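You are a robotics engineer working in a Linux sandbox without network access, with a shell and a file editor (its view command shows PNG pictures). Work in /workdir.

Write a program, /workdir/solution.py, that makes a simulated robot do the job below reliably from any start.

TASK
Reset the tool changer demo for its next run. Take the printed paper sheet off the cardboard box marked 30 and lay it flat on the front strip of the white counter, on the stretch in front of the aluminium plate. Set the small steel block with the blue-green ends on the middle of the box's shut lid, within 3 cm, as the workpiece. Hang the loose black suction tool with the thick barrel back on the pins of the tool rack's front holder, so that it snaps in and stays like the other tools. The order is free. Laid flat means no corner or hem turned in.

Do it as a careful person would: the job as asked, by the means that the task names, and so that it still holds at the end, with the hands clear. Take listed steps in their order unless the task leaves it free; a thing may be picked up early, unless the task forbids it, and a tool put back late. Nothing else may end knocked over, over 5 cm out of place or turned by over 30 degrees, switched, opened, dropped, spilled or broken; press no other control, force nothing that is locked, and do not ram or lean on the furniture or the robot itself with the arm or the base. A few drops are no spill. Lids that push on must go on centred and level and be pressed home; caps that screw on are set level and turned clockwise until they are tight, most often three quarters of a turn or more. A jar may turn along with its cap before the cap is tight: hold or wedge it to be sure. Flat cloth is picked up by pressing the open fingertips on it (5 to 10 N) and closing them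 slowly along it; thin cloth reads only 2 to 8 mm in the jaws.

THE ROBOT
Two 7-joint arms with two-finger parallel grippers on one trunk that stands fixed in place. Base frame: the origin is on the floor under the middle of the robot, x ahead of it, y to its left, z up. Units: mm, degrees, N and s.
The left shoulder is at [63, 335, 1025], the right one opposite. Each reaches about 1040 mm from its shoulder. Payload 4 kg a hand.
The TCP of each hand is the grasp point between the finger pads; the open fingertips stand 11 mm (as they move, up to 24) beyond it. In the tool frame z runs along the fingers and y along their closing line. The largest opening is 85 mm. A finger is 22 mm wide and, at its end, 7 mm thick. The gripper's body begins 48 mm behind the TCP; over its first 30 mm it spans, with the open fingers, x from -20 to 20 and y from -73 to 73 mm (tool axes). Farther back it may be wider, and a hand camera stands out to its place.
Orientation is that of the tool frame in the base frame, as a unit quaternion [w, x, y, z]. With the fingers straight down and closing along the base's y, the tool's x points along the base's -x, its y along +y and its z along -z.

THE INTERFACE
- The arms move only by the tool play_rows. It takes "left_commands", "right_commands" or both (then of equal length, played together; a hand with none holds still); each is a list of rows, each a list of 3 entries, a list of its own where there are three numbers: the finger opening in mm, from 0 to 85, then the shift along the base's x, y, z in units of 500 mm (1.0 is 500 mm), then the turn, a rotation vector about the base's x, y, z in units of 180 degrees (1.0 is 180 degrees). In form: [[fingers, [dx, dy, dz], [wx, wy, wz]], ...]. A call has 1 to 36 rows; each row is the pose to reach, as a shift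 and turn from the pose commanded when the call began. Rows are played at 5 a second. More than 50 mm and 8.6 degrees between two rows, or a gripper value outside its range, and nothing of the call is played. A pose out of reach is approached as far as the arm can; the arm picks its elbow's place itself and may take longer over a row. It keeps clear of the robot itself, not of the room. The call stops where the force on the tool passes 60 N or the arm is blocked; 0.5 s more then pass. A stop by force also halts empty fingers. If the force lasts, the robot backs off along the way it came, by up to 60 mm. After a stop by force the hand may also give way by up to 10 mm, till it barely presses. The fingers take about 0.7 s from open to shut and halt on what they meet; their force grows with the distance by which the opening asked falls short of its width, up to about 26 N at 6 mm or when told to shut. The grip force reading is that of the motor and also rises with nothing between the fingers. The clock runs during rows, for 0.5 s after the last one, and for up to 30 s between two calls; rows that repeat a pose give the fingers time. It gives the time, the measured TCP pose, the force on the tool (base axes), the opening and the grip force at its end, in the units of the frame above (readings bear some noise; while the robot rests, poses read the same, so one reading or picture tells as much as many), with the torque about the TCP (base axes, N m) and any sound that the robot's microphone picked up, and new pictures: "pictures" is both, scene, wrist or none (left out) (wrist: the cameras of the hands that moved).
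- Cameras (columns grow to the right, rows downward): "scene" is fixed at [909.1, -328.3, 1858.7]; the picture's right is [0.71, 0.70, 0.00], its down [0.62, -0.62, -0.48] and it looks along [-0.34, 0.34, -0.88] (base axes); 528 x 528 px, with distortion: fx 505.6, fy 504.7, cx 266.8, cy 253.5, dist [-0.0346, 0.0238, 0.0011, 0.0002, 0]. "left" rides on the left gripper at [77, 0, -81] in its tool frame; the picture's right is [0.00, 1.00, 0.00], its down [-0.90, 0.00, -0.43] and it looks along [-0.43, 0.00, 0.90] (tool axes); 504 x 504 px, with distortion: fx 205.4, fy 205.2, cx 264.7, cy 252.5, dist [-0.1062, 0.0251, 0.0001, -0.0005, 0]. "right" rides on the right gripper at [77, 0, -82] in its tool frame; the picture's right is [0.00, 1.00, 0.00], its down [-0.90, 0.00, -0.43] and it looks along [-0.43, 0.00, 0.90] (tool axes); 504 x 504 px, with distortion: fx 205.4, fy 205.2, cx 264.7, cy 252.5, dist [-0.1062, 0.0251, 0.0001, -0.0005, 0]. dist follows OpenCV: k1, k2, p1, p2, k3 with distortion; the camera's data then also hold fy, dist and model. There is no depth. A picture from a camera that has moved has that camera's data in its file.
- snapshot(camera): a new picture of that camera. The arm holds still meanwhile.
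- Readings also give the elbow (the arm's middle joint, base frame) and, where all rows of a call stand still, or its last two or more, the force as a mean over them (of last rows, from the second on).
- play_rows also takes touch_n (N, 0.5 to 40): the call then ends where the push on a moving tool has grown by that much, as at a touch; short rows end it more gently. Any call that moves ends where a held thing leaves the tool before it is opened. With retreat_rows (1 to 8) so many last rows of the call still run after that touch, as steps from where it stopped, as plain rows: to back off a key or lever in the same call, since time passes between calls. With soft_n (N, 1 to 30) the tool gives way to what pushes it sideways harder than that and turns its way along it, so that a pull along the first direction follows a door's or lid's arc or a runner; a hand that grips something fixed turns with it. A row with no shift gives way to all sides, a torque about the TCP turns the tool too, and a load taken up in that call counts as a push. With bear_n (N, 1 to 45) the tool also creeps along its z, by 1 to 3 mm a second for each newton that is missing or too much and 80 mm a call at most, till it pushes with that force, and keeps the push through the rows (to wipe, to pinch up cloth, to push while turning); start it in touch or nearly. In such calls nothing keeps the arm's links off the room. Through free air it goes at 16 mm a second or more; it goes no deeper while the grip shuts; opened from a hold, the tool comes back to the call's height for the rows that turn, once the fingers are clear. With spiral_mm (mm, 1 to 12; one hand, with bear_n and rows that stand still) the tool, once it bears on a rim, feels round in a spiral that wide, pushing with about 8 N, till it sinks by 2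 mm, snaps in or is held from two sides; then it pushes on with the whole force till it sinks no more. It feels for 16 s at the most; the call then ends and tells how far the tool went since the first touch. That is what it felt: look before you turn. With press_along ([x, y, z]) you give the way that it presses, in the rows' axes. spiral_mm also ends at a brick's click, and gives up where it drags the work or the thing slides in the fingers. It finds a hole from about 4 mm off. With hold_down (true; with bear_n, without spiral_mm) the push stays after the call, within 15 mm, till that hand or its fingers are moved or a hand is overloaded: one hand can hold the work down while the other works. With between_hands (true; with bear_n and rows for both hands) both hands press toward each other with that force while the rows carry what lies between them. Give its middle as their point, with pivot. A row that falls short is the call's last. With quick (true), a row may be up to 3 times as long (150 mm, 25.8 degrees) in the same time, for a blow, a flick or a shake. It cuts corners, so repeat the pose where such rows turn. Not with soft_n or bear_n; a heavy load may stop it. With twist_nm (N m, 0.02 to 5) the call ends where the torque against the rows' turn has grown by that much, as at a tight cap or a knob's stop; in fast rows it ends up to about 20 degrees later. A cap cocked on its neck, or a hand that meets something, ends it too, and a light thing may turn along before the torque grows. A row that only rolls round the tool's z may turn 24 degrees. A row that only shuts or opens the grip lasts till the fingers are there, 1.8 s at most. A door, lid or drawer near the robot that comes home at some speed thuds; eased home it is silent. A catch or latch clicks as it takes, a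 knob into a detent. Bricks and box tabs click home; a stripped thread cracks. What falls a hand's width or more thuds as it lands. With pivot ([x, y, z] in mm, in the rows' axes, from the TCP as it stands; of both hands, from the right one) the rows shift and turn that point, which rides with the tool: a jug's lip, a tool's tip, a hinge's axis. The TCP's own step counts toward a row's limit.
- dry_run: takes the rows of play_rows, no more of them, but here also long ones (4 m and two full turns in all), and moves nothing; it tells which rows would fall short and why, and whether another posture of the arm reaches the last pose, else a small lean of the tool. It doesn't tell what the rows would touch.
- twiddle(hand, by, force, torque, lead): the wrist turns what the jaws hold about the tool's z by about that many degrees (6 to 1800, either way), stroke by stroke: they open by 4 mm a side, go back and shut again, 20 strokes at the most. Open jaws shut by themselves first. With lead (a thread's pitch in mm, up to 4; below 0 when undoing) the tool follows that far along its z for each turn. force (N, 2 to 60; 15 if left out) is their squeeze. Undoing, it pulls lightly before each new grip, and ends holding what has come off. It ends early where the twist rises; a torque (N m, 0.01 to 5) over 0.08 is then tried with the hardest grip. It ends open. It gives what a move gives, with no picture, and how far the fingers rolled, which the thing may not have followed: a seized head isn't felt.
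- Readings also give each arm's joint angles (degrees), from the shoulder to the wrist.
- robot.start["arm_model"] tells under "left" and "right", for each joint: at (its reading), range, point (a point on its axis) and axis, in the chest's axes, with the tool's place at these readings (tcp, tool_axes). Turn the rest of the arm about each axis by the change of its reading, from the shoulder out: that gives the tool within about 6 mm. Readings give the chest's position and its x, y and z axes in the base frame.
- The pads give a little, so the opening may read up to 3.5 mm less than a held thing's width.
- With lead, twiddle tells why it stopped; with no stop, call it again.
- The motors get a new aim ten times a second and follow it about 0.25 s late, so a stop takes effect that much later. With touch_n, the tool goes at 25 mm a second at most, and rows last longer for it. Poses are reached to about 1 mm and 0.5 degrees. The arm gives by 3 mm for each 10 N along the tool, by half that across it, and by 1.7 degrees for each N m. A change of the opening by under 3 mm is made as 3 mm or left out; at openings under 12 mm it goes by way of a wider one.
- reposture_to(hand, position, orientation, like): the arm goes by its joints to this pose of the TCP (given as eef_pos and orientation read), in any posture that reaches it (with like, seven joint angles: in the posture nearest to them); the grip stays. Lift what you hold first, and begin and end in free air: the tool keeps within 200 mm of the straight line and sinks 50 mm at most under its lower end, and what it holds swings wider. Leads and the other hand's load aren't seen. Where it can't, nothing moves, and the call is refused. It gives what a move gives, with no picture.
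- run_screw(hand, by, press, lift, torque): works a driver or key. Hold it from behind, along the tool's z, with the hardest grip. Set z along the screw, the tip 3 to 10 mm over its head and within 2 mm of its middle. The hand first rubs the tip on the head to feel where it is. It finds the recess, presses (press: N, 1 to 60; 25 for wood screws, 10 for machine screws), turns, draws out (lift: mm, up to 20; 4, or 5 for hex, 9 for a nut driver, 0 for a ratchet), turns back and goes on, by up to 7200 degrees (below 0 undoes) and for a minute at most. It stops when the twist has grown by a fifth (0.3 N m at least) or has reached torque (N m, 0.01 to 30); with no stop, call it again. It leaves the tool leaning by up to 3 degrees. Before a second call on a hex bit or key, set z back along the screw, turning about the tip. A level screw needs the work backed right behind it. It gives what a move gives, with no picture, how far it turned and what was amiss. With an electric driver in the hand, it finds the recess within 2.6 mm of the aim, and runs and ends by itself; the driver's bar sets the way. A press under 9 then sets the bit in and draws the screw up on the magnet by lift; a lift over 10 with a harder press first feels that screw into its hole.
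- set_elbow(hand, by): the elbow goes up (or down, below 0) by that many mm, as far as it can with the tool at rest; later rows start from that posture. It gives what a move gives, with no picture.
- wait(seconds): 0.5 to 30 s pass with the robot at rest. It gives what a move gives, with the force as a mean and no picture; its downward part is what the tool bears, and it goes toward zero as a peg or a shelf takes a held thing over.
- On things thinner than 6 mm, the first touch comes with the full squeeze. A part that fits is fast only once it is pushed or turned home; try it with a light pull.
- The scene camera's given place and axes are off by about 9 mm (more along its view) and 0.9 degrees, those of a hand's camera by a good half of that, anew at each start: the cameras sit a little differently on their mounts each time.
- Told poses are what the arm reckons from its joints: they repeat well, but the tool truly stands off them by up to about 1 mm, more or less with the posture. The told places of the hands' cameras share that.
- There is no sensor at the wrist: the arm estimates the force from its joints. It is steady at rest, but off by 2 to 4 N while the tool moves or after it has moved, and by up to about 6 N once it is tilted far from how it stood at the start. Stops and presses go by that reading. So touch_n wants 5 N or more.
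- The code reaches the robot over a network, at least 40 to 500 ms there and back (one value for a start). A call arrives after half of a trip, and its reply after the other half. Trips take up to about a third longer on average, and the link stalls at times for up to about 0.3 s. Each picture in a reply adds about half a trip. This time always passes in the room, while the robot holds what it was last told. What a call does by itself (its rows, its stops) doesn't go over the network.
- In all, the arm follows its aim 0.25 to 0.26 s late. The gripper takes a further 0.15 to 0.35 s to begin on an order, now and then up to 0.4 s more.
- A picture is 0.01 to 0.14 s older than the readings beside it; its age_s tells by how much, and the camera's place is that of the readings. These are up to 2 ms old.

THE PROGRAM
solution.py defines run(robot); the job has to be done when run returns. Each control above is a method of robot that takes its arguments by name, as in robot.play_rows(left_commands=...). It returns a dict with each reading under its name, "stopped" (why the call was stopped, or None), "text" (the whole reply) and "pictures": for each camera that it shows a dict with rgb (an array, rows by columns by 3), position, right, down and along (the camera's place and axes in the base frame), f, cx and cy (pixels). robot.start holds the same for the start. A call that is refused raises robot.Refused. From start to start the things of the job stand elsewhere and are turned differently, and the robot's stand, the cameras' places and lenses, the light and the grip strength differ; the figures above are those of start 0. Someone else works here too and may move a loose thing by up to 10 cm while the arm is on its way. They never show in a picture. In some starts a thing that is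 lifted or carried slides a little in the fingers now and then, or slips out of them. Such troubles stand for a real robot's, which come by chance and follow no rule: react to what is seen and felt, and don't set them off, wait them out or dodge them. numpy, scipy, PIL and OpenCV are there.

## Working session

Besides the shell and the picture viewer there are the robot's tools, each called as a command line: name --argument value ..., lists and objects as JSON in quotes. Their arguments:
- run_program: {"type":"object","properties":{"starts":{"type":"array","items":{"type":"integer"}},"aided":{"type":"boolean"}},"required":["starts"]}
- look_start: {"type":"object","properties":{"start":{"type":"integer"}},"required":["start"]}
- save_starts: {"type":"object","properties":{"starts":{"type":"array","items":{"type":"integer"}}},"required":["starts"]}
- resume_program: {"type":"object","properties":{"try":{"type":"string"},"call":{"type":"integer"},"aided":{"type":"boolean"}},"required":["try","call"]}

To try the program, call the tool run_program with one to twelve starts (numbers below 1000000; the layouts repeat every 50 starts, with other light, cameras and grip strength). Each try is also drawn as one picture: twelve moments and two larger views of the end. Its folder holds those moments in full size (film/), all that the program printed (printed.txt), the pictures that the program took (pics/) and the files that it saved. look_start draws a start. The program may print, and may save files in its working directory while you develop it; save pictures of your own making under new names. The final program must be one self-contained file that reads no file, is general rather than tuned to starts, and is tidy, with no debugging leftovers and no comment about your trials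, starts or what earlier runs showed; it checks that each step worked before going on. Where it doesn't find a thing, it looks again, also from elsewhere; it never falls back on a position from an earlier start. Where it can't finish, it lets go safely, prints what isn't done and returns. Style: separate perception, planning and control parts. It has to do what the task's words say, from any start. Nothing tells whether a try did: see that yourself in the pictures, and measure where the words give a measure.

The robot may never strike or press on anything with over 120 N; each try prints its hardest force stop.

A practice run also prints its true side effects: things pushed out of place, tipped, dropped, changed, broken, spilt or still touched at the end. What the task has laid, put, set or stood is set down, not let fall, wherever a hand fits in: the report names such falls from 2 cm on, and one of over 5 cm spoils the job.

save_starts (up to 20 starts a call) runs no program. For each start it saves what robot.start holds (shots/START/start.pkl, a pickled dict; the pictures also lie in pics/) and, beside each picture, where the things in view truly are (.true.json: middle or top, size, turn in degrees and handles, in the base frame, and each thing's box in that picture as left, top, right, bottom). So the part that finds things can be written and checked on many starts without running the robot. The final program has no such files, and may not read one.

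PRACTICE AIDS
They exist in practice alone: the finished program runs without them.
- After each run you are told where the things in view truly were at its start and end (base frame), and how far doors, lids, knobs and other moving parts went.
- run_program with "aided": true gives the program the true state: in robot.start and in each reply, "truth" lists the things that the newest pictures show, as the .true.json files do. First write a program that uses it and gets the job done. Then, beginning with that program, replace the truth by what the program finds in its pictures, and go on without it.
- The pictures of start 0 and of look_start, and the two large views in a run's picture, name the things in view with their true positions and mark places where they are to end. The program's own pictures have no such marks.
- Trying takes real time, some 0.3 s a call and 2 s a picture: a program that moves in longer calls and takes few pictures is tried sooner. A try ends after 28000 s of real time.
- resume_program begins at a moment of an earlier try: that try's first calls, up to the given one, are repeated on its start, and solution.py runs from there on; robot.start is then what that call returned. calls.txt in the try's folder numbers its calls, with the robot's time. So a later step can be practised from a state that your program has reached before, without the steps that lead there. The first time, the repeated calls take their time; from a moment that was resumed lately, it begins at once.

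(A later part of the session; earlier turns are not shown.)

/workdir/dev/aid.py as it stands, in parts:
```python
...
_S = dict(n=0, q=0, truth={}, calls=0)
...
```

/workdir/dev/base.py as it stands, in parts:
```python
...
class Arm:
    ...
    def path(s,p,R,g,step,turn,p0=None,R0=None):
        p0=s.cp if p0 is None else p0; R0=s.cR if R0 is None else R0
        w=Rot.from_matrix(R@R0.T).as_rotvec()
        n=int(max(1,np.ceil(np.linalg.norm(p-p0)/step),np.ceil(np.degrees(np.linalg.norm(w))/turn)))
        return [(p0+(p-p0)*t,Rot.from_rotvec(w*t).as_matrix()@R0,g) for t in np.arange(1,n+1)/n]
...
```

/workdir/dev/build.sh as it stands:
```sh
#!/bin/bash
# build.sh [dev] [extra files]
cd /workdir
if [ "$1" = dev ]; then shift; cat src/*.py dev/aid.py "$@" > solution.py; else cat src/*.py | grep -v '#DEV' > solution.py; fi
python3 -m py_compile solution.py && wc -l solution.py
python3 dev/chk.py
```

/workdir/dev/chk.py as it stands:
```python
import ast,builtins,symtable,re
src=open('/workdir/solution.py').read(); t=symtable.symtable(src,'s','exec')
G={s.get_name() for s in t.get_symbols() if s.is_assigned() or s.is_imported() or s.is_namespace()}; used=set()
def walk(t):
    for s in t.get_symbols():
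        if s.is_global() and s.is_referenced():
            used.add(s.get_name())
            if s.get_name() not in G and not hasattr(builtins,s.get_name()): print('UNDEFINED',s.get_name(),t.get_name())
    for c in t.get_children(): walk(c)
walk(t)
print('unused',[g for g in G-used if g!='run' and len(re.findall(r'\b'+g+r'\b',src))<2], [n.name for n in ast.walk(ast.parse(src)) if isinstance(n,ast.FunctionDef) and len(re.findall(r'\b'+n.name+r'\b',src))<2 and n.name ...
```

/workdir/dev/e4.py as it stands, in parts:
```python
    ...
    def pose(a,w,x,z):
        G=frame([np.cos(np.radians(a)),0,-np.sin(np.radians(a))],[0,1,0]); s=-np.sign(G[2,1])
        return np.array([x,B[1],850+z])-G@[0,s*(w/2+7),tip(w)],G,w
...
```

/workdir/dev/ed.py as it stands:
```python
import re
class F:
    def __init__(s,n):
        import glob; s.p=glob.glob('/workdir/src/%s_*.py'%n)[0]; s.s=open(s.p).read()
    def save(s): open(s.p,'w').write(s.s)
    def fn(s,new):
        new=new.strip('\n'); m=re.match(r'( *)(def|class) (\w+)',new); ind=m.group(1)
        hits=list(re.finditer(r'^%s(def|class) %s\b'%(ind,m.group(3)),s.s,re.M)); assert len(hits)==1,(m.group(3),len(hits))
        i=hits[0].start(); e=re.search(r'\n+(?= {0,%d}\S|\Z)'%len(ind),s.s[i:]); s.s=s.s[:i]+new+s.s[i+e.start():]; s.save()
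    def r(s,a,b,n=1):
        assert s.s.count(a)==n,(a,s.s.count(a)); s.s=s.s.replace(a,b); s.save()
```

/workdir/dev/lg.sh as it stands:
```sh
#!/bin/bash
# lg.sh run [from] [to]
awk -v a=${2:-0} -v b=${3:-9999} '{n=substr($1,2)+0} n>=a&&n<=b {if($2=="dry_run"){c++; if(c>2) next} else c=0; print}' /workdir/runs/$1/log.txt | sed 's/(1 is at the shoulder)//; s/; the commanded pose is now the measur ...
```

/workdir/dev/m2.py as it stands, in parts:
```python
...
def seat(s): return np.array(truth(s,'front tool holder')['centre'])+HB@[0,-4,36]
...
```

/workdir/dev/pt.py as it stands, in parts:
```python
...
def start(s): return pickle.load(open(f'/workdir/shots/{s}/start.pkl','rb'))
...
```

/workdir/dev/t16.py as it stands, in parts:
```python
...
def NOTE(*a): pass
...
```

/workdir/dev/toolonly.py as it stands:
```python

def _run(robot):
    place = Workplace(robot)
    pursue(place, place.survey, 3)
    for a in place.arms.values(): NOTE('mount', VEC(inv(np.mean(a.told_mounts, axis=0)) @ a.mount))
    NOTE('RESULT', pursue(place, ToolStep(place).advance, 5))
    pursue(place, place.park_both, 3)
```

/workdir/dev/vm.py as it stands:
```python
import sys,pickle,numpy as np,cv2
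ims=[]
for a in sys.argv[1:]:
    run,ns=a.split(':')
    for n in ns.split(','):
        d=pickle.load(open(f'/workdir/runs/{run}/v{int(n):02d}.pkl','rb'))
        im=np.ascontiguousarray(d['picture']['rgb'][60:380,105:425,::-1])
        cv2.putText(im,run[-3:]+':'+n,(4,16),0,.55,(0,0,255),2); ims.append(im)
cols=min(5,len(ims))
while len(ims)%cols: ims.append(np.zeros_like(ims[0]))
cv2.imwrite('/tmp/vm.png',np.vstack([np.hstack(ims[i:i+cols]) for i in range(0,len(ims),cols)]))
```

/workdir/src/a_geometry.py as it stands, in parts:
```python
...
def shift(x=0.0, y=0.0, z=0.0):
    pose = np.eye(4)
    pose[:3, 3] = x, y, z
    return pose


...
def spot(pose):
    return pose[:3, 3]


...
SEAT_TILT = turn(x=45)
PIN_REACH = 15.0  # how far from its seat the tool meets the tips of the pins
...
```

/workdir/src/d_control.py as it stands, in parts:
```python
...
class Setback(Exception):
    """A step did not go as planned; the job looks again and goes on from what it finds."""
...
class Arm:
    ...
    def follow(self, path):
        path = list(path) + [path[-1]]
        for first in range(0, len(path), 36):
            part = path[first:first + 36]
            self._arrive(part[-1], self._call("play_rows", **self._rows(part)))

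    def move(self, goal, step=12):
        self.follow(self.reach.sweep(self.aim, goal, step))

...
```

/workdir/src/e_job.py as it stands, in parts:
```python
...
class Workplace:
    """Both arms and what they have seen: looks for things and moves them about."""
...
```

```bash
cd /workdir && cat > /tmp/e.py <<'E'
import sys; sys.path.insert(0,'dev')
from ed import F
F('e').fn('''
    def feel_for_pins(arm, seat, home):
        """Go in till the pins' tips are felt, then circle on them till they enter; gives the corrected seating pose."""
        def at(x, y, out):
            return shift(*seat[:3, :3] @ (x, y, out)) @ home

        def felt():
            return (spot(arm.pose) - spot(home)) @ seat[:3, :3]

        for depth in (12, 9, 6):
            arm.move(at(0, 0, depth), step=1.5)
            x, y, tips = felt()
            NOTE('feel', 0, x, y, tips)  #DEV
            if tips > depth + 2:
                break
        else:
            return at(x, y, 0)
        depth = tips - 5.5
        for radius in np.arange(1.5, 7):
            arm.follow([at(radius * np.cos(a), radius * np.sin(a), depth) for a in np.linspace(0, 2 * np.pi, 20)]
                       + [at(0, 0, depth)])
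            x, y, out = felt()
            NOTE('feel', radius, x, y, out)  #DEV
            if out < depth + 2:
                return at(x, y, tips - PIN_REACH)
        raise Setback("the pins did not find the tool's holes")
''')
E
python3 /tmp/e.py
cat > dev/bias.py <<'E'

_measure = Workplace.measure_rack
def _biased(self):
    if 'bias' not in _S:
        rng = np.random.default_rng(int(abs(self.arms['right'].robot.start['right_eef_pos'][0]) * 10))
        a = rng.uniform(0, 6.28); _S['bias'] = np.array([3 * np.cos(a), 3 * np.sin(a), rng.choice([-4.5, 4.5])]); NOTE('bias', _S['bias'])
    self.things['rack'] = _measure(self) @ SEAT_TILT @ shift(*_S['bias']) @ inv(SEAT_TILT)
    return self.things['rack']
Workplace.measure_rack = _biased
E
dev/build.sh dev dev/toolonly.py dev/bias.py
```

```text
1549 solution.py
unused [] []
```

run_program --starts '[3000,3003,3007,3009,3012,3016,3024,3033]' --aided true

```text
start 3000: the program ran to its end; ended at 204 s after 94 calls; force stops 0; side effects: none; picture: runs/042_start3000/film.png
truly, at the start (base frame, mm): printed paper sheet middle [795.0, 145.0, 918.0], its own corners [[741.0, 227.0, 918.0], [742.0, 63.0, 920.0], [849.0, 63.0, 918.0], [848.0, 228.0, 919.0]], 100% lying open; counter front strip top [555.0, 170.0, 850.0], turned -90.0 degrees; small sample block middle [452.0, 1.0, 859.0], turned -173.0 degrees; box top top [796.0, 145.0, 918.0], turned -90.0 degrees; front tool holder middle [823.0, -40.0, 1028.0], turned 87.0 degrees
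truly, at the end (base frame, mm): printed paper sheet middle [795.0, 145.0, 918.0], its own corners [[741.0, 227.0, 918.0], [742.0, 63.0, 920.0], [849.0, 63.0, 918.0], [848.0, 228.0, 919.0]], 100% lying open; counter front strip top [555.0, 170.0, 850.0], turned -90.0 degrees; small sample block middle [452.0, 1.0, 859.0], turned -173.0 degrees; box top top [796.0, 145.0, 918.0], turned -90.0 degrees; front tool holder middle [823.0, -40.0, 1028.0], turned 87.0 degrees; demo flyer middle [535.0, -630.0, 850.0], its own corners [[450.0, -727.0, 850.0], [597.0, -742.0, 850.0], [619.0, -533.0, 850.0], [472.0, -518.0, 850.0]], 100% lying open
truly, parts that move: white cardboard box lid turns from 0 (shut) to 165 (open) degrees: -0 at the start, -0 to -0 on the way, -0 at the end; grey laptop ctrl key slides from 0 (shut) to 2 (open) mm: -0 at the start, -0 to -0 on the way, -0 at the end; grey laptop caps key slides from 0 (shut) to 2 (open) mm: -0 at the start, -0 to -0 on the way, -0 at the end; grey laptop shift key slides from 0 (shut) to 2 (open) mm: -0 at the start, -0 to -0 on the way, -0 at the end; grey laptop fn key slides from 0 (shut) to 2 (open) mm: -0 at the start, -0 to -0 on the way, -0 at the end; grey laptop menu key slides from 0 (shut) to 2 (open) mm: -0 at the start, -0 to -0 on the way, -0 at the end; grey laptop tab key slides from 0 (shut) to 2 (open) mm: -0 at the start, -0 to -0 on the way, -0 at the end; grey laptop Z key slides from 0 (shut) to 2 (open) mm: -0 at the start, -0 to -0 on the way, -0 at the end

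start 3003: the program ran to its end; ended at 190 s after 96 calls; force stops 0; side effects: none; picture: runs/042_start3003/film.png
truly, at the start (base frame, mm): printed paper sheet middle [795.0, 95.0, 918.0], its own corners [[741.0, 177.0, 918.0], [742.0, 13.0, 920.0], [849.0, 13.0, 918.0], [848.0, 178.0, 919.0]], 100% lying open; counter front strip top [555.0, 120.0, 850.0], turned -90.0 degrees; small sample block middle [471.0, -351.0, 859.0], turned -14.0 degrees; box top top [796.0, 95.0, 918.0], turned -90.0 degrees; front tool holder middle [823.0, -90.0, 1028.0], turned 87.0 degrees
truly, at the end (base frame, mm): printed paper sheet middle [795.0, 95.0, 918.0], its own corners [[741.0, 177.0, 918.0], [742.0, 13.0, 920.0], [849.0, 13.0, 918.0], [848.0, 178.0, 919.0]], 100% lying open; counter front strip top [555.0, 120.0, 850.0], turned -90.0 degrees; small sample block middle [471.0, -351.0, 859.0], turned -14.0 degrees; box top top [796.0, 95.0, 918.0], turned -90.0 degrees; front tool holder middle [823.0, -90.0, 1028.0], turned 87.0 degrees; demo flyer middle [535.0, -680.0, 850.0], its own corners [[450.0, -777.0, 850.0], [597.0, -792.0, 850.0], [619.0, -583.0, 850.0], [472.0, -568.0, 850.0]], 100% lying open
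truly, parts that move: white cardboard box lid turns from 0 (shut) to 165 (open) degrees: -0 at the start, -0 to -0 on the way, -0 at the end; grey laptop ctrl key slides from 0 (shut) to 2 (open) mm: -0 at the start, -0 to -0 on the way, -0 at the end; grey laptop caps key slides from 0 (shut) to 2 (open) mm: -0 at the start, -0 to -0 on the way, -0 at the end; grey laptop shift key slides from 0 (shut) to 2 (open) mm: -0 at the start, -0 to -0 on the way, -0 at the end; grey laptop fn key slides from 0 (shut) to 2 (open) mm: -0 at the start, -0 to -0 on the way, -0 at the end; grey laptop menu key slides from 0 (shut) to 2 (open) mm: -0 at the start, -0 to -0 on the way, -0 at the end; grey laptop tab key slides from 0 (shut) to 2 (open) mm: -0 at the start, -0 to -0 on the way, -0 at the end; grey laptop Z key slides from 0 (shut) to 2 (open) mm: -0 at the start, -0 to -0 on the way, -0 at the end

start 3007: the program ran to its end; ended at 178 s after 94 calls; force stops 0; side effects: none; picture: runs/042_start3007/film.png
truly, at the start (base frame, mm): printed paper sheet middle [745.0, 95.0, 918.0], its own corners [[691.0, 177.0, 918.0], [692.0, 13.0, 920.0], [799.0, 13.0, 918.0], [798.0, 178.0, 919.0]], 100% lying open; counter front strip top [505.0, 120.0, 850.0], turned -90.0 degrees; small sample block middle [562.0, -26.0, 859.0], turned 125.0 degrees; box top top [746.0, 95.0, 918.0], turned -90.0 degrees; front tool holder middle [773.0, -90.0, 1028.0], turned 87.0 degrees
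truly, at the end (base frame, mm): printed paper sheet middle [745.0, 95.0, 918.0], its own corners [[691.0, 177.0, 918.0], [692.0, 13.0, 920.0], [799.0, 13.0, 918.0], [798.0, 178.0, 919.0]], 100% lying open; counter front strip top [505.0, 120.0, 850.0], turned -90.0 degrees; small sample block middle [562.0, -26.0, 859.0], turned 125.0 degrees; box top top [746.0, 95.0, 918.0], turned -90.0 degrees; front tool holder middle [773.0, -90.0, 1028.0], turned 87.0 degrees; grey laptop network plug middle [695.0, -477.0, 862.0], turned 1.0 degrees; demo flyer middle [485.0, -680.0, 850.0], its own corners [[400.0, -777.0, 850.0], [547.0, -792.0, 850.0], [569.0, -583.0, 850.0], [422.0, -568.0, 850.0]], 100% lying open; grey laptop ctrl key middle [722.0, -512.0, 873.0], slid to -0.0 (shut 0.0, open 2.0)
truly, parts that move: white cardboard box lid turns from 0 (shut) to 165 (open) degrees: -0 at the start, -0 to -0 on the way, -0 at the end; grey laptop ctrl key slides from 0 (shut) to 2 (open) mm: -0 at the start, -0 to -0 on the way, -0 at the end; grey laptop caps key slides from 0 (shut) to 2 (open) mm: -0 at the start, -0 to -0 on the way, -0 at the end; grey laptop shift key slides from 0 (shut) to 2 (open) mm: -0 at the start, -0 to -0 on the way, -0 at the end; grey laptop fn key slides from 0 (shut) to 2 (open) mm: -0 at the start, -0 to -0 on the way, -0 at the end; grey laptop tab key slides from 0 (shut) to 2 (open) mm: -0 at the start, -0 to -0 on the way, -0 at the end; grey laptop menu key slides from 0 (shut) to 2 (open) mm: -0 at the start, -0 to -0 on the way, -0 at the end; grey laptop grave key slides from 0 (shut) to 2 (open) mm: -0 at the start, -0 to -0 on the way, -0 at the end

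start 3009: the program ran to its end; ended at 189 s after 97 calls; force stops 0; side effects: none; picture: runs/042_start3009/film.png
truly, at the start (base frame, mm): printed paper sheet middle [795.0, 95.0, 918.0], its own corners [[741.0, 177.0, 918.0], [742.0, 13.0, 920.0], [849.0, 13.0, 918.0], [848.0, 178.0, 919.0]], 100% lying open; counter front strip top [555.0, 120.0, 850.0], turned -90.0 degrees; small sample block middle [790.0, -220.0, 859.0], turned -90.0 degrees; box top top [796.0, 95.0, 918.0], turned -90.0 degrees; front tool holder middle [823.0, -90.0, 1028.0], turned 87.0 degrees
truly, at the end (base frame, mm): printed paper sheet middle [795.0, 95.0, 918.0], its own corners [[741.0, 177.0, 918.0], [742.0, 13.0, 920.0], [849.0, 13.0, 918.0], [848.0, 178.0, 919.0]], 100% lying open; counter front strip top [555.0, 120.0, 850.0], turned -90.0 degrees; small sample block middle [790.0, -220.0, 859.0], turned -90.0 degrees; box top top [796.0, 95.0, 918.0], turned -90.0 degrees; front tool holder middle [823.0, -90.0, 1028.0], turned 87.0 degrees; demo flyer middle [535.0, -680.0, 850.0], its own corners [[450.0, -777.0, 850.0], [597.0, -792.0, 850.0], [619.0, -583.0, 850.0], [472.0, -568.0, 850.0]], 100% lying open
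truly, parts that move: white cardboard box lid turns from 0 (shut) to 165 (open) degrees: -0 at the start, -0 to -0 on the way, -0 at the end; grey laptop ctrl key slides from 0 (shut) to 2 (open) mm: -0 at the start, -0 to -0 on the way, -0 at the end; grey laptop caps key slides from 0 (shut) to 2 (open) mm: -0 at the start, -0 to -0 on the way, -0 at the end; grey laptop fn key slides from 0 (shut) to 2 (open) mm: -0 at the start, -0 to -0 on the way, -0 at the end; grey laptop shift key slides from 0 (shut) to 2 (open) mm: -0 at the start, -0 to -0 on the way, -0 at the end; grey laptop menu key slides from 0 (shut) to 2 (open) mm: -0 at the start, -0 to -0 on the way, -0 at the end; grey laptop tab key slides from 0 (shut) to 2 (open) mm: -0 at the start, -0 to -0 on the way, -0 at the end; grey laptop Z key slides from 0 (shut) to 2 (open) mm: -0 at the start, -0 to -0 on the way, -0 at the end

start 3012: the program ran to its end; ended at 187 s after 97 calls; force stops 0; side effects: none; picture: runs/042_start3012/film.png
truly, at the start (base frame, mm): printed paper sheet middle [795.0, 145.0, 918.0], its own corners [[741.0, 227.0, 918.0], [742.0, 63.0, 920.0], [849.0, 63.0, 918.0], [848.0, 228.0, 919.0]], 100% lying open; counter front strip top [555.0, 170.0, 850.0], turned -90.0 degrees; small sample block middle [442.0, -285.0, 859.0], turned -167.0 degrees; box top top [796.0, 145.0, 918.0], turned -90.0 degrees; front tool holder middle [823.0, -40.0, 1028.0], turned 87.0 degrees
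truly, at the end (base frame, mm): printed paper sheet middle [795.0, 145.0, 918.0], its own corners [[741.0, 227.0, 918.0], [742.0, 63.0, 920.0], [849.0, 63.0, 918.0], [848.0, 228.0, 919.0]], 100% lying open; counter front strip top [555.0, 170.0, 850.0], turned -90.0 degrees; small sample block middle [442.0, -285.0, 859.0], turned -167.0 degrees; box top top [796.0, 145.0, 918.0], turned -90.0 degrees; front tool holder middle [823.0, -40.0, 1028.0], turned 87.0 degrees; demo flyer middle [535.0, -630.0, 850.0], its own corners [[450.0, -727.0, 850.0], [597.0, -742.0, 850.0], [619.0, -533.0, 850.0], [472.0, -518.0, 850.0]], 100% lying open
truly, parts that move: white cardboard box lid turns from 0 (shut) to 165 (open) degrees: -0 at the start, -0 to -0 on the way, -0 at the end; grey laptop ctrl key slides from 0 (shut) to 2 (open) mm: -0 at the start, -0 to -0 on the way, -0 at the end; dark laptop right key slides from 0 (shut) to 2 (open) mm: -0 at the start, -0 to -0 on the way, -0 at the end; dark laptop end key slides from 0 (shut) to 2 (open) mm: -0 at the start, -0 to -0 on the way, -0 at the end; grey laptop fn key slides from 0 (shut) to 2 (open) mm: -0 at the start, -0 to -0 on the way, -0 at the end; grey laptop shift key slides from 0 (shut) to 2 (open) mm: -0 at the start, -0 to -0 on the way, -0 at the end; grey laptop caps key slides from 0 (shut) to 2 (open) mm: -0 at the start, -0 to -0 on the way, -0 at the end; grey laptop menu key slides from 0 (shut) to 2 (open) mm: -0 at the start, -0 to -0 on the way, -0 at the end

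start 3016: the program ran to its end; ended at 200 s after 96 calls; force stops 0; side effects: none; picture: runs/042_start3016/film.png
truly, at the start (base frame, mm): printed paper sheet middle [745.0, 145.0, 918.0], its own corners [[691.0, 227.0, 918.0], [692.0, 63.0, 920.0], [799.0, 63.0, 918.0], [798.0, 228.0, 919.0]], 100% lying open; counter front strip top [505.0, 170.0, 850.0], turned -90.0 degrees; small sample block middle [521.0, -83.0, 859.0], turned -63.0 degrees; box top top [746.0, 145.0, 918.0], turned -90.0 degrees; front tool holder middle [773.0, -40.0, 1028.0], turned 87.0 degrees
truly, at the end (base frame, mm): printed paper sheet middle [745.0, 145.0, 918.0], its own corners [[691.0, 227.0, 918.0], [692.0, 63.0, 920.0], [799.0, 63.0, 918.0], [798.0, 228.0, 919.0]], 100% lying open; counter front strip top [505.0, 170.0, 850.0], turned -90.0 degrees; small sample block middle [521.0, -83.0, 859.0], turned -63.0 degrees; box top top [746.0, 145.0, 918.0], turned -90.0 degrees; front tool holder middle [773.0, -40.0, 1028.0], turned 87.0 degrees; demo flyer middle [485.0, -630.0, 850.0], its own corners [[400.0, -727.0, 850.0], [547.0, -742.0, 850.0], [569.0, -533.0, 850.0], [422.0, -518.0, 850.0]], 100% lying open; grey laptop network plug middle [695.0, -427.0, 862.0], turned 1.0 degrees; grey laptop ctrl key middle [722.0, -462.0, 873.0], slid to -0.0 (shut 0.0, open 2.0); grey laptop fn key middle [722.0, -482.0, 873.0], slid to -0.0 (shut 0.0, open 2.0); grey laptop menu key middle [723.0, -500.0, 873.0], slid to -0.0 (shut 0.0, open 2.0); grey laptop alt key middle [723.0, -518.0, 873.0], slid to -0.0 (shut 0.0, open 2.0); grey laptop shift key middle [740.0, -471.0, 873.0], slid to -0.0 (shut 0.0, open 2.0)
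truly, parts that move: white cardboard box lid turns from 0 (shut) to 165 (open) degrees: -0 at the start, -0 to -0 on the way, -0 at the end; grey laptop ctrl key slides from 0 (shut) to 2 (open) mm: -0 at the start, -0 to -0 on the way, -0 at the end; grey laptop fn key slides from 0 (shut) to 2 (open) mm: -0 at the start, -0 to -0 on the way, -0 at the end; grey laptop menu key slides from 0 (shut) to 2 (open) mm: -0 at the start, -0 to -0 on the way, -0 at the end; grey laptop alt key slides from 0 (shut) to 2 (open) mm: -0 at the start, -0 to -0 on the way, -0 at the end; grey laptop shift key slides from 0 (shut) to 2 (open) mm: -0 at the start, -0 to -0 on the way, -0 at the end; grey laptop caps key slides from 0 (shut) to 2 (open) mm: -0 at the start, -0 to -0 on the way, -0 at the end; grey laptop tab key slides from 0 (shut) to 2 (open) mm: -0 at the start, -0 to -0 on the way, -0 at the end

start 3024: the program ran to its end; ended at 226 s after 101 calls; force stops 0; side effects: none; picture: runs/042_start3024/film.png
truly, at the start (base frame, mm): printed paper sheet middle [845.0, 95.0, 918.0], its own corners [[791.0, 177.0, 918.0], [792.0, 13.0, 920.0], [899.0, 13.0, 918.0], [898.0, 178.0, 919.0]], 100% lying open; counter front strip top [605.0, 120.0, 850.0], turned -90.0 degrees; small sample block middle [598.0, -361.0, 859.0], turned 117.0 degrees; box top top [846.0, 95.0, 918.0], turned -90.0 degrees; front tool holder middle [873.0, -90.0, 1028.0], turned 87.0 degrees
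truly, at the end (base frame, mm): printed paper sheet middle [845.0, 95.0, 918.0], its own corners [[791.0, 177.0, 918.0], [792.0, 13.0, 920.0], [899.0, 13.0, 918.0], [898.0, 178.0, 919.0]], 100% lying open; counter front strip top [605.0, 120.0, 850.0], turned -90.0 degrees; small sample block middle [598.0, -361.0, 859.0], turned 117.0 degrees; box top top [846.0, 95.0, 918.0], turned -90.0 degrees; front tool holder middle [873.0, -90.0, 1028.0], turned 87.0 degrees
truly, parts that move: white cardboard box lid turns from 0 (shut) to 165 (open) degrees: -0 at the start, -0 to -0 on the way, -0 at the end; grey laptop ctrl key slides from 0 (shut) to 2 (open) mm: -0 at the start, -0 to -0 on the way, -0 at the end; grey laptop caps key slides from 0 (shut) to 2 (open) mm: -0 at the start, -0 to -0 on the way, -0 at the end; grey laptop fn key slides from 0 (shut) to 2 (open) mm: -0 at the start, -0 to -0 on the way, -0 at the end; grey laptop shift key slides from 0 (shut) to 2 (open) mm: -0 at the start, -0 to -0 on the way, -0 at the end; grey laptop menu key slides from 0 (shut) to 2 (open) mm: -0 at the start, -0 to -0 on the way, -0 at the end; grey laptop tab key slides from 0 (shut) to 2 (open) mm: -0 at the start, -0 to -0 on the way, -0 at the end; grey laptop Z key slides from 0 (shut) to 2 (open) mm: -0 at the start, -0 to -0 on the way, -0 at the end

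start 3033: the program ran to its end; ended at 370 s after 166 calls; force stops 0; side effects: none; picture: runs/042_start3033/film.png
truly, at the start (base frame, mm): printed paper sheet middle [845.0, 145.0, 918.0], its own corners [[791.0, 227.0, 918.0], [792.0, 63.0, 920.0], [899.0, 63.0, 918.0], [898.0, 228.0, 919.0]], 100% lying open; counter front strip top [605.0, 170.0, 850.0], turned -90.0 degrees; small sample block middle [638.0, -223.0, 859.0], turned -69.0 degrees; box top top [846.0, 145.0, 918.0], turned -90.0 degrees; front tool holder middle [873.0, -40.0, 1028.0], turned 87.0 degrees
truly, at the end (base frame, mm): printed paper sheet middle [845.0, 145.0, 918.0], its own corners [[791.0, 227.0, 918.0], [792.0, 63.0, 920.0], [899.0, 63.0, 918.0], [898.0, 228.0, 919.0]], 100% lying open; counter front strip top [605.0, 170.0, 850.0], turned -90.0 degrees; small sample block middle [596.0, -268.0, 859.0], turned -48.0 degrees; box top top [846.0, 145.0, 918.0], turned -90.0 degrees; front tool holder middle [873.0, -40.0, 1028.0], turned 87.0 degrees; suction tool middle [614.0, -200.0, 874.0], turned 102.0 degrees; demo flyer middle [585.0, -630.0, 850.0], its own corners [[500.0, -727.0, 850.0], [647.0, -742.0, 850.0], [669.0, -533.0, 850.0], [522.0, -518.0, 850.0]], 100% lying open
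truly, parts that move: white cardboard box lid turns from 0 (shut) to 165 (open) degrees: -0 at the start, -0 to -0 on the way, -0 at the end; grey laptop ctrl key slides from 0 (shut) to 2 (open) mm: -0 at the start, -0 to -0 on the way, -0 at the end; grey laptop shift key slides from 0 (shut) to 2 (open) mm: -0 at the start, -0 to -0 on the way, -0 at the end; grey laptop caps key slides from 0 (shut) to 2 (open) mm: -0 at the start, -0 to -0 on the way, -0 at the end; grey laptop fn key slides from 0 (shut) to 2 (open) mm: -0 at the start, -0 to -0 on the way, -0 at the end; grey laptop tab key slides from 0 (shut) to 2 (open) mm: -0 at the start, -0 to -0 on the way, -0 at the end; grey laptop alt key slides from 0 (shut) to 2 (open) mm: -0 at the start, -0 to -0 on the way, -0 at the end; grey laptop V key slides from 0 (shut) to 2 (open) mm: -0 at the start, -0 to -0 on the way, -0 at the end
```

```bash
cd /workdir && for r in runs/042_*; do echo "== $r"; grep -E "bias|feel|push|seated|hung|>>|heard|RESULT|stop" $r/log.txt | cut -d' ' -f2- | sed 's/  */ /g' | tr '\n' ';' | cut -c1-1100; echo; done
```

```text
== runs/042_start3000
bias [-1.9 -2.3 4.5];feel 0 0.21 -0.31 12.08;feel 0 0.55 0.06 11.00;feel 1.50 0.29 0.90 5.49;push 0 2.11;play_rows heard: snap;push 12 0.66;seated [ 1.5 2.1 -3.3 0.1 0.7 0.2];hung [ 0.3 3.8 -2.7 0.6 1.1 -0.1];RESULT True;

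== runs/042_start3003
bias [-2.2 -2. -4.5];feel 0 1.90 -0.08 20.06;feel 1.50 1.99 -0.01 19.98;feel 2.50 2.02 -0.78 20.05;feel 3.50 1.98 -2.20 19.92;feel 4.50 0.86 1.37 13.38;push 0 2.50;play_rows heard: snap;push 12 1.12;seated [2. 1.9 5.8 0.1 0.9 0.6];hung [ 0.4 4.2 6. 1.1 0.8 -0.4];RESULT True;

== runs/042_start3007
bias [-1.5 2.6 -4.5];feel 0 0.98 0.08 19.46;feel 1.50 1.09 0.02 19.52;feel 2.50 1.05 -1.89 14.22;push 0 2.75;play_rows heard: snap;push 12 1.26;seated [ 1.2 -2. 6.5 -0.3 0.6 0.2];hung [-0.2 -0.6 5.9 0.4 0.1 -0.7];RESULT True;

== runs/042_start3009
bias [ 0. 3. -4.5];feel 0 0.11 0.19 19.47;feel 1.50 -0.10 0.25 19.41;feel 2.50 -0.22 0.53 19.27;feel 3.50 -0.17 -0.67 19.20;feel 4.50 -0.24 -2.65 13.12;push 0 2.36;push 12 1.93;play_rows heard: snap;push 18 -0.50;seated [-0.5 -3.3 6.1 -0.1 1. 1.7];hung [-1.1 -2.2 6. 0.6 0.2 1.1];RESULT True;

== runs/042_start3012
bias [-0.8 2.9 4.5];feel 0 -0.12 -0.33 11.80;feel 0 0.11 0.18 10.59;feel 0 0.21 0.18 10.59;feel 1.50 0.21 0.25 10.52;feel 2.50 0.21 0.25 10.52;feel 3.50 0.55 -2.28 3.85;push 0 2.46;push 12 2.18;play_rows heard: snap;push 18 -2.32;seated [-0. -3.1 -3.3 -0.2 0.8 1.8];hung [-0.9 -1.2 -2.9 1. 0.9 0.2];RESULT True;

== runs/042_start3016
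bias [ 3. -0.1 -4.5];feel 0 -0.25 -0.34 19.82;feel 1.50 0.15 -0.25 19.88;feel 2.50 1.08 -0.64 20.41;feel 3.50 2.09 -0.67 20.44;feel 4.50 2.29 -0.59 20.50;feel 5.50 -3.40 -0.74 13.29;push 0 1.42;play_rows heard: snap;push 12 0.23;seated [-3.6 0.7 5.7 -0.6 0.5 -0.2];hung [-4.2 1.7 5.8 0.4 0.3 -0.8];RESULT True;

== runs/042_start3024
bias [ 2.1 2.1 -4.5];feel 0 -0.67 0.36 19.83;feel 1.50 0.24 0.19 19.86;feel 2.50 1.59 -0.53 20.30;feel 3.50 2.22 -0.86 20.63;feel 4.50 -2.94 -1.07 12.07;push 0 1.94;push 12 1.52;play_rows heard: snap;push 18 -0.61;seated [-3.3 -0.7 5.6 0.2 1.1 0.9];hung [-4.1 0.7 6.2 0.5 0.1 0.2];RESULT True;

== runs/042_start3033
bias [2.2 2.1 4.5];RESULT False;
```

```bash
cd /workdir && dev/lg.sh 042_start3033 0 999 | grep -v "see rack" | head -60; python3 dev/vm.py 042_start3033:3,9,11,12,13
```

```text
[10] see tool pic 3 [0.53] [ 771.7 -217.1 874. ] yaw -182.29 roll -0.00 pitch 0.00
[10] see block pic 3 [0.61] [ 637.5 -224.3 859. ] yaw -250.43 err [-0.5 -1.3 0. ] (-69.0, 0)
[10] see sheet pic 3 [0.59] [848.8 146.6 918. ] yaw -0.03 err [3.8 1.6 0. ] 
[10] see box pic 3 [0.59] [848.8 146.6 918. ] yaw -0.03 err [2.8 1.6 0. ] (-90.0, None)
[10] bias [2.2 2.1 4.5]
[27] edge 0.81 [469.7 -35.7 850. 0. 0. -0.2]
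[27] mount [-0.7 -0.9 -7.2 -0.2 -0.4 -0.2]
[27] mount [ 1.7 -1.6 3.6 -0.1 -0.4 -0.2]
[30] see tool pic 9 [0.81] [ 771.6 -213.5 874. ] yaw -182.80 roll -0.00 pitch 0.00 err [1.6 2.5 0. ] (-90.0, 1)
[33] see tool pic 10 [0.67] [ 771. -216.3 876.3] yaw -180.06 roll 0.20 pitch -1.21 err [ 1. -0.3 2.3] (-90.0, 1)
[34] transfer 36.39 right [ 1.4 -52. 16.3 3.8 3.8 89.9] [ 597.7 -165.4 874. 0.6 -4.8 14. ]
[37] there tool 0.77 2.74 3.34
[38] in 0.66 0.22
[39] grip 47.70
[43] down 888.59
[54] see tool pic 12 [0.81] [ 616.3 -199.2 874. ] yaw 7.02 roll -0.00 pitch 0.00 err [ 0.3 -0.2 0. ] (96.0, 50)
[57] see tool pic 13 [0.65] [ 615.3 -197.3 876.3] yaw 5.37 roll 50.44 pitch -2.05 err [-0.7 1.7 2.3] (96.0, 50)
[58] transfer 48.32 right [-11.7 -52. 11.5 -35.5 -35.5 84.8] [ 597.7 -165.4 874. -3.1 25.3 13.8]
[61] there tool 0.80 4.18 1.79
[62] in 0.41 0.27
[63] grip 48.30
[70] down 881.99
[81] see tool pic 15 [0.81] [ 616.3 -199.6 874. ] yaw 9.93 roll -0.00 pitch 0.00 err [ 1.3 -0.6 0. ] (100.0, 56)
[84] see tool pic 16 [0.63] [ 615.3 -197.4 876.1] yaw 9.78 roll 56.74 pitch -1.66 err [0.3 1.6 2.1] (100.0, 56)
[85] transfer 67.21 right [-12.8 -52. 10.1 -40.4 -40.4 83.3] [ 597.7 -165.4 874. -3.9 31.6 13.6]
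[88] there tool 0.78 4.42 2.19
[89] in 0.38 0.13
[90] grip 47.70
[98] down 880.90
[109] see tool pic 18 [0.82] [ 614.2 -200.2 874. ] yaw 12.41 roll -0.00 pitch 0.00 err [ 1.2 -0.2 0. ] (103.0, 56)
[112] see tool pic 19 [0.68] [ 613.3 -198.1 875.9] yaw 12.59 roll 56.47 pitch -1.40 err [0.3 1.9 1.9] (103.0, 56)
[113] transfer 66.41 right [-12.8 -52. 10.2 -40.2 -40.2 83.3] [ 597.7 -165.4 874. -3.8 31.3 13.6]
[116] there tool 0.77 4.16 2.12
[117] in 0.44 0.38
[118] grip 47.70
[126] down 880.38
[137] see tool pic 21 [0.81] [ 612.2 -201.6 874. ] yaw 11.38 roll -0.00 pitch 0.00 err [ 1.2 -0.6 0. ] (102.0, 56)
[140] see tool pic 22 [0.68] [ 611.5 -199.3 875.9] yaw 11.69 roll 56.47 pitch -1.41 err [0.5 1.7 1.9] (102.0, 56)
[141] transfer 66.40 right [-12.8 -52. 10.2 -40.2 -40.2 83.3] [ 597.7 -165.4 874. -3.8 31.3 13.6]
[144] there tool 0.78 4.13 2.72
[145] in 0.42 0.20
[146] grip 47.70
[154] down 880.17
[162] RESULT False
[166] cpu 22.35
[166] final [240. 45. 68.] 920.00 1.00 [-250. -413. -59.] 0 [-259. -160. -154.] 56
```

View /tmp/vm.png

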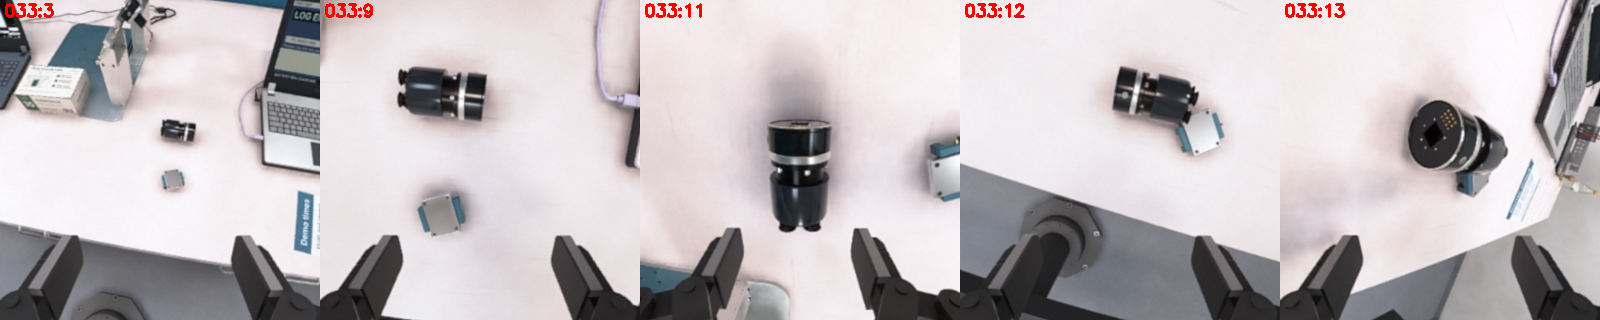

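```bash
cd /workdir && dev/build.sh && awk 'length>120{print FILENAME": "FNR": "length}' solution.py; grep -nE "NOTE|CHECK|LOG\(|VEC|truth|open\(" solution.py; grep -n "def feel_for_pins" -B2 -A45 solution.py
```

```text
1452 solution.py
unused [] ['run']
716:def way_into_open(block, angles, strip, things):
869:    def ease_open(self, opening):
1081:                self.drag("block", arm, press, way_into_open(block, angles, self.strip, things), gap=22, lag=2.8)
1143:        arm.ease_open(min(arm.width + 17, FULLY_OPEN))
1369:        arm.ease_open(58)
1392-
1393-    @staticmethod
1394:    def feel_for_pins(arm, seat, home):
1395-        """Go in till the pins' tips are felt, then circle on them till they enter; gives the corrected seating pose."""
1396-        def at(x, y, out):
1397-            return shift(*seat[:3, :3] @ (x, y, out)) @ home
1398-
1399-        def felt():
1400-            return (spot(arm.pose) - spot(home)) @ seat[:3, :3]
1401-
1402-        for depth in (12, 9, 6):
1403-            arm.move(at(0, 0, depth), step=1.5)
1404-            x, y, tips = felt()
1405-            if tips > depth + 2:
1406-                break
1407-        else:
1408-            return at(x, y, 0)
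1409-        depth = tips - 5.5
1410-        for radius in np.arange(1.5, 7):
1411-            arm.follow([at(radius * np.cos(a), radius * np.sin(a), depth) for a in np.linspace(0, 2 * np.pi, 20)]
1412-                       + [at(0, 0, depth)])
1413-            x, y, out = felt()
1414-            if out < depth + 2:
1415-                return at(x, y, tips - PIN_REACH)
1416-        raise Setback("the pins did not find the tool's holes")
1417-
1418-    def snap_in(self, arm, seat, home):
1419-        """Push ever harder, by aiming the springy arm beyond the seat, till the catch is heard."""
1420-        for beyond in (0, 12, 18, 22, 26, 32):
1421-            arm.move(shift(*-beyond * seat[:3, 2]) @ home, step=2)
1422-            caught = "snap" in arm.text or "click" in arm.text
1423-            if caught:
1424-                break
1425-        arm.move(home, step=3)
1426-        tool = self.see_held(arm)
1427-        if not agree(tool, seat, 12 if caught else 5, 6):
1428-            raise Setback("the tool did not go onto the pins")
1429-
1430-
1431-def pursue(place, advance, attempts):
1432-    """Repeat a step's look-and-act cycle till it sees its goal reached."""
1433-    for _ in range(attempts):
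1434-        try:
1435-            place.recover()
1436-            if advance():
1437-                return True
1438-        except Setback as setback:
1439-            print(f"Setback: {setback}.")
```

```bash
cd /workdir && cp solution.py dev/solution_v043.py && rm -rf dev/src_v043 && cp -r src dev/src_v043
```

```text
(no output)
```

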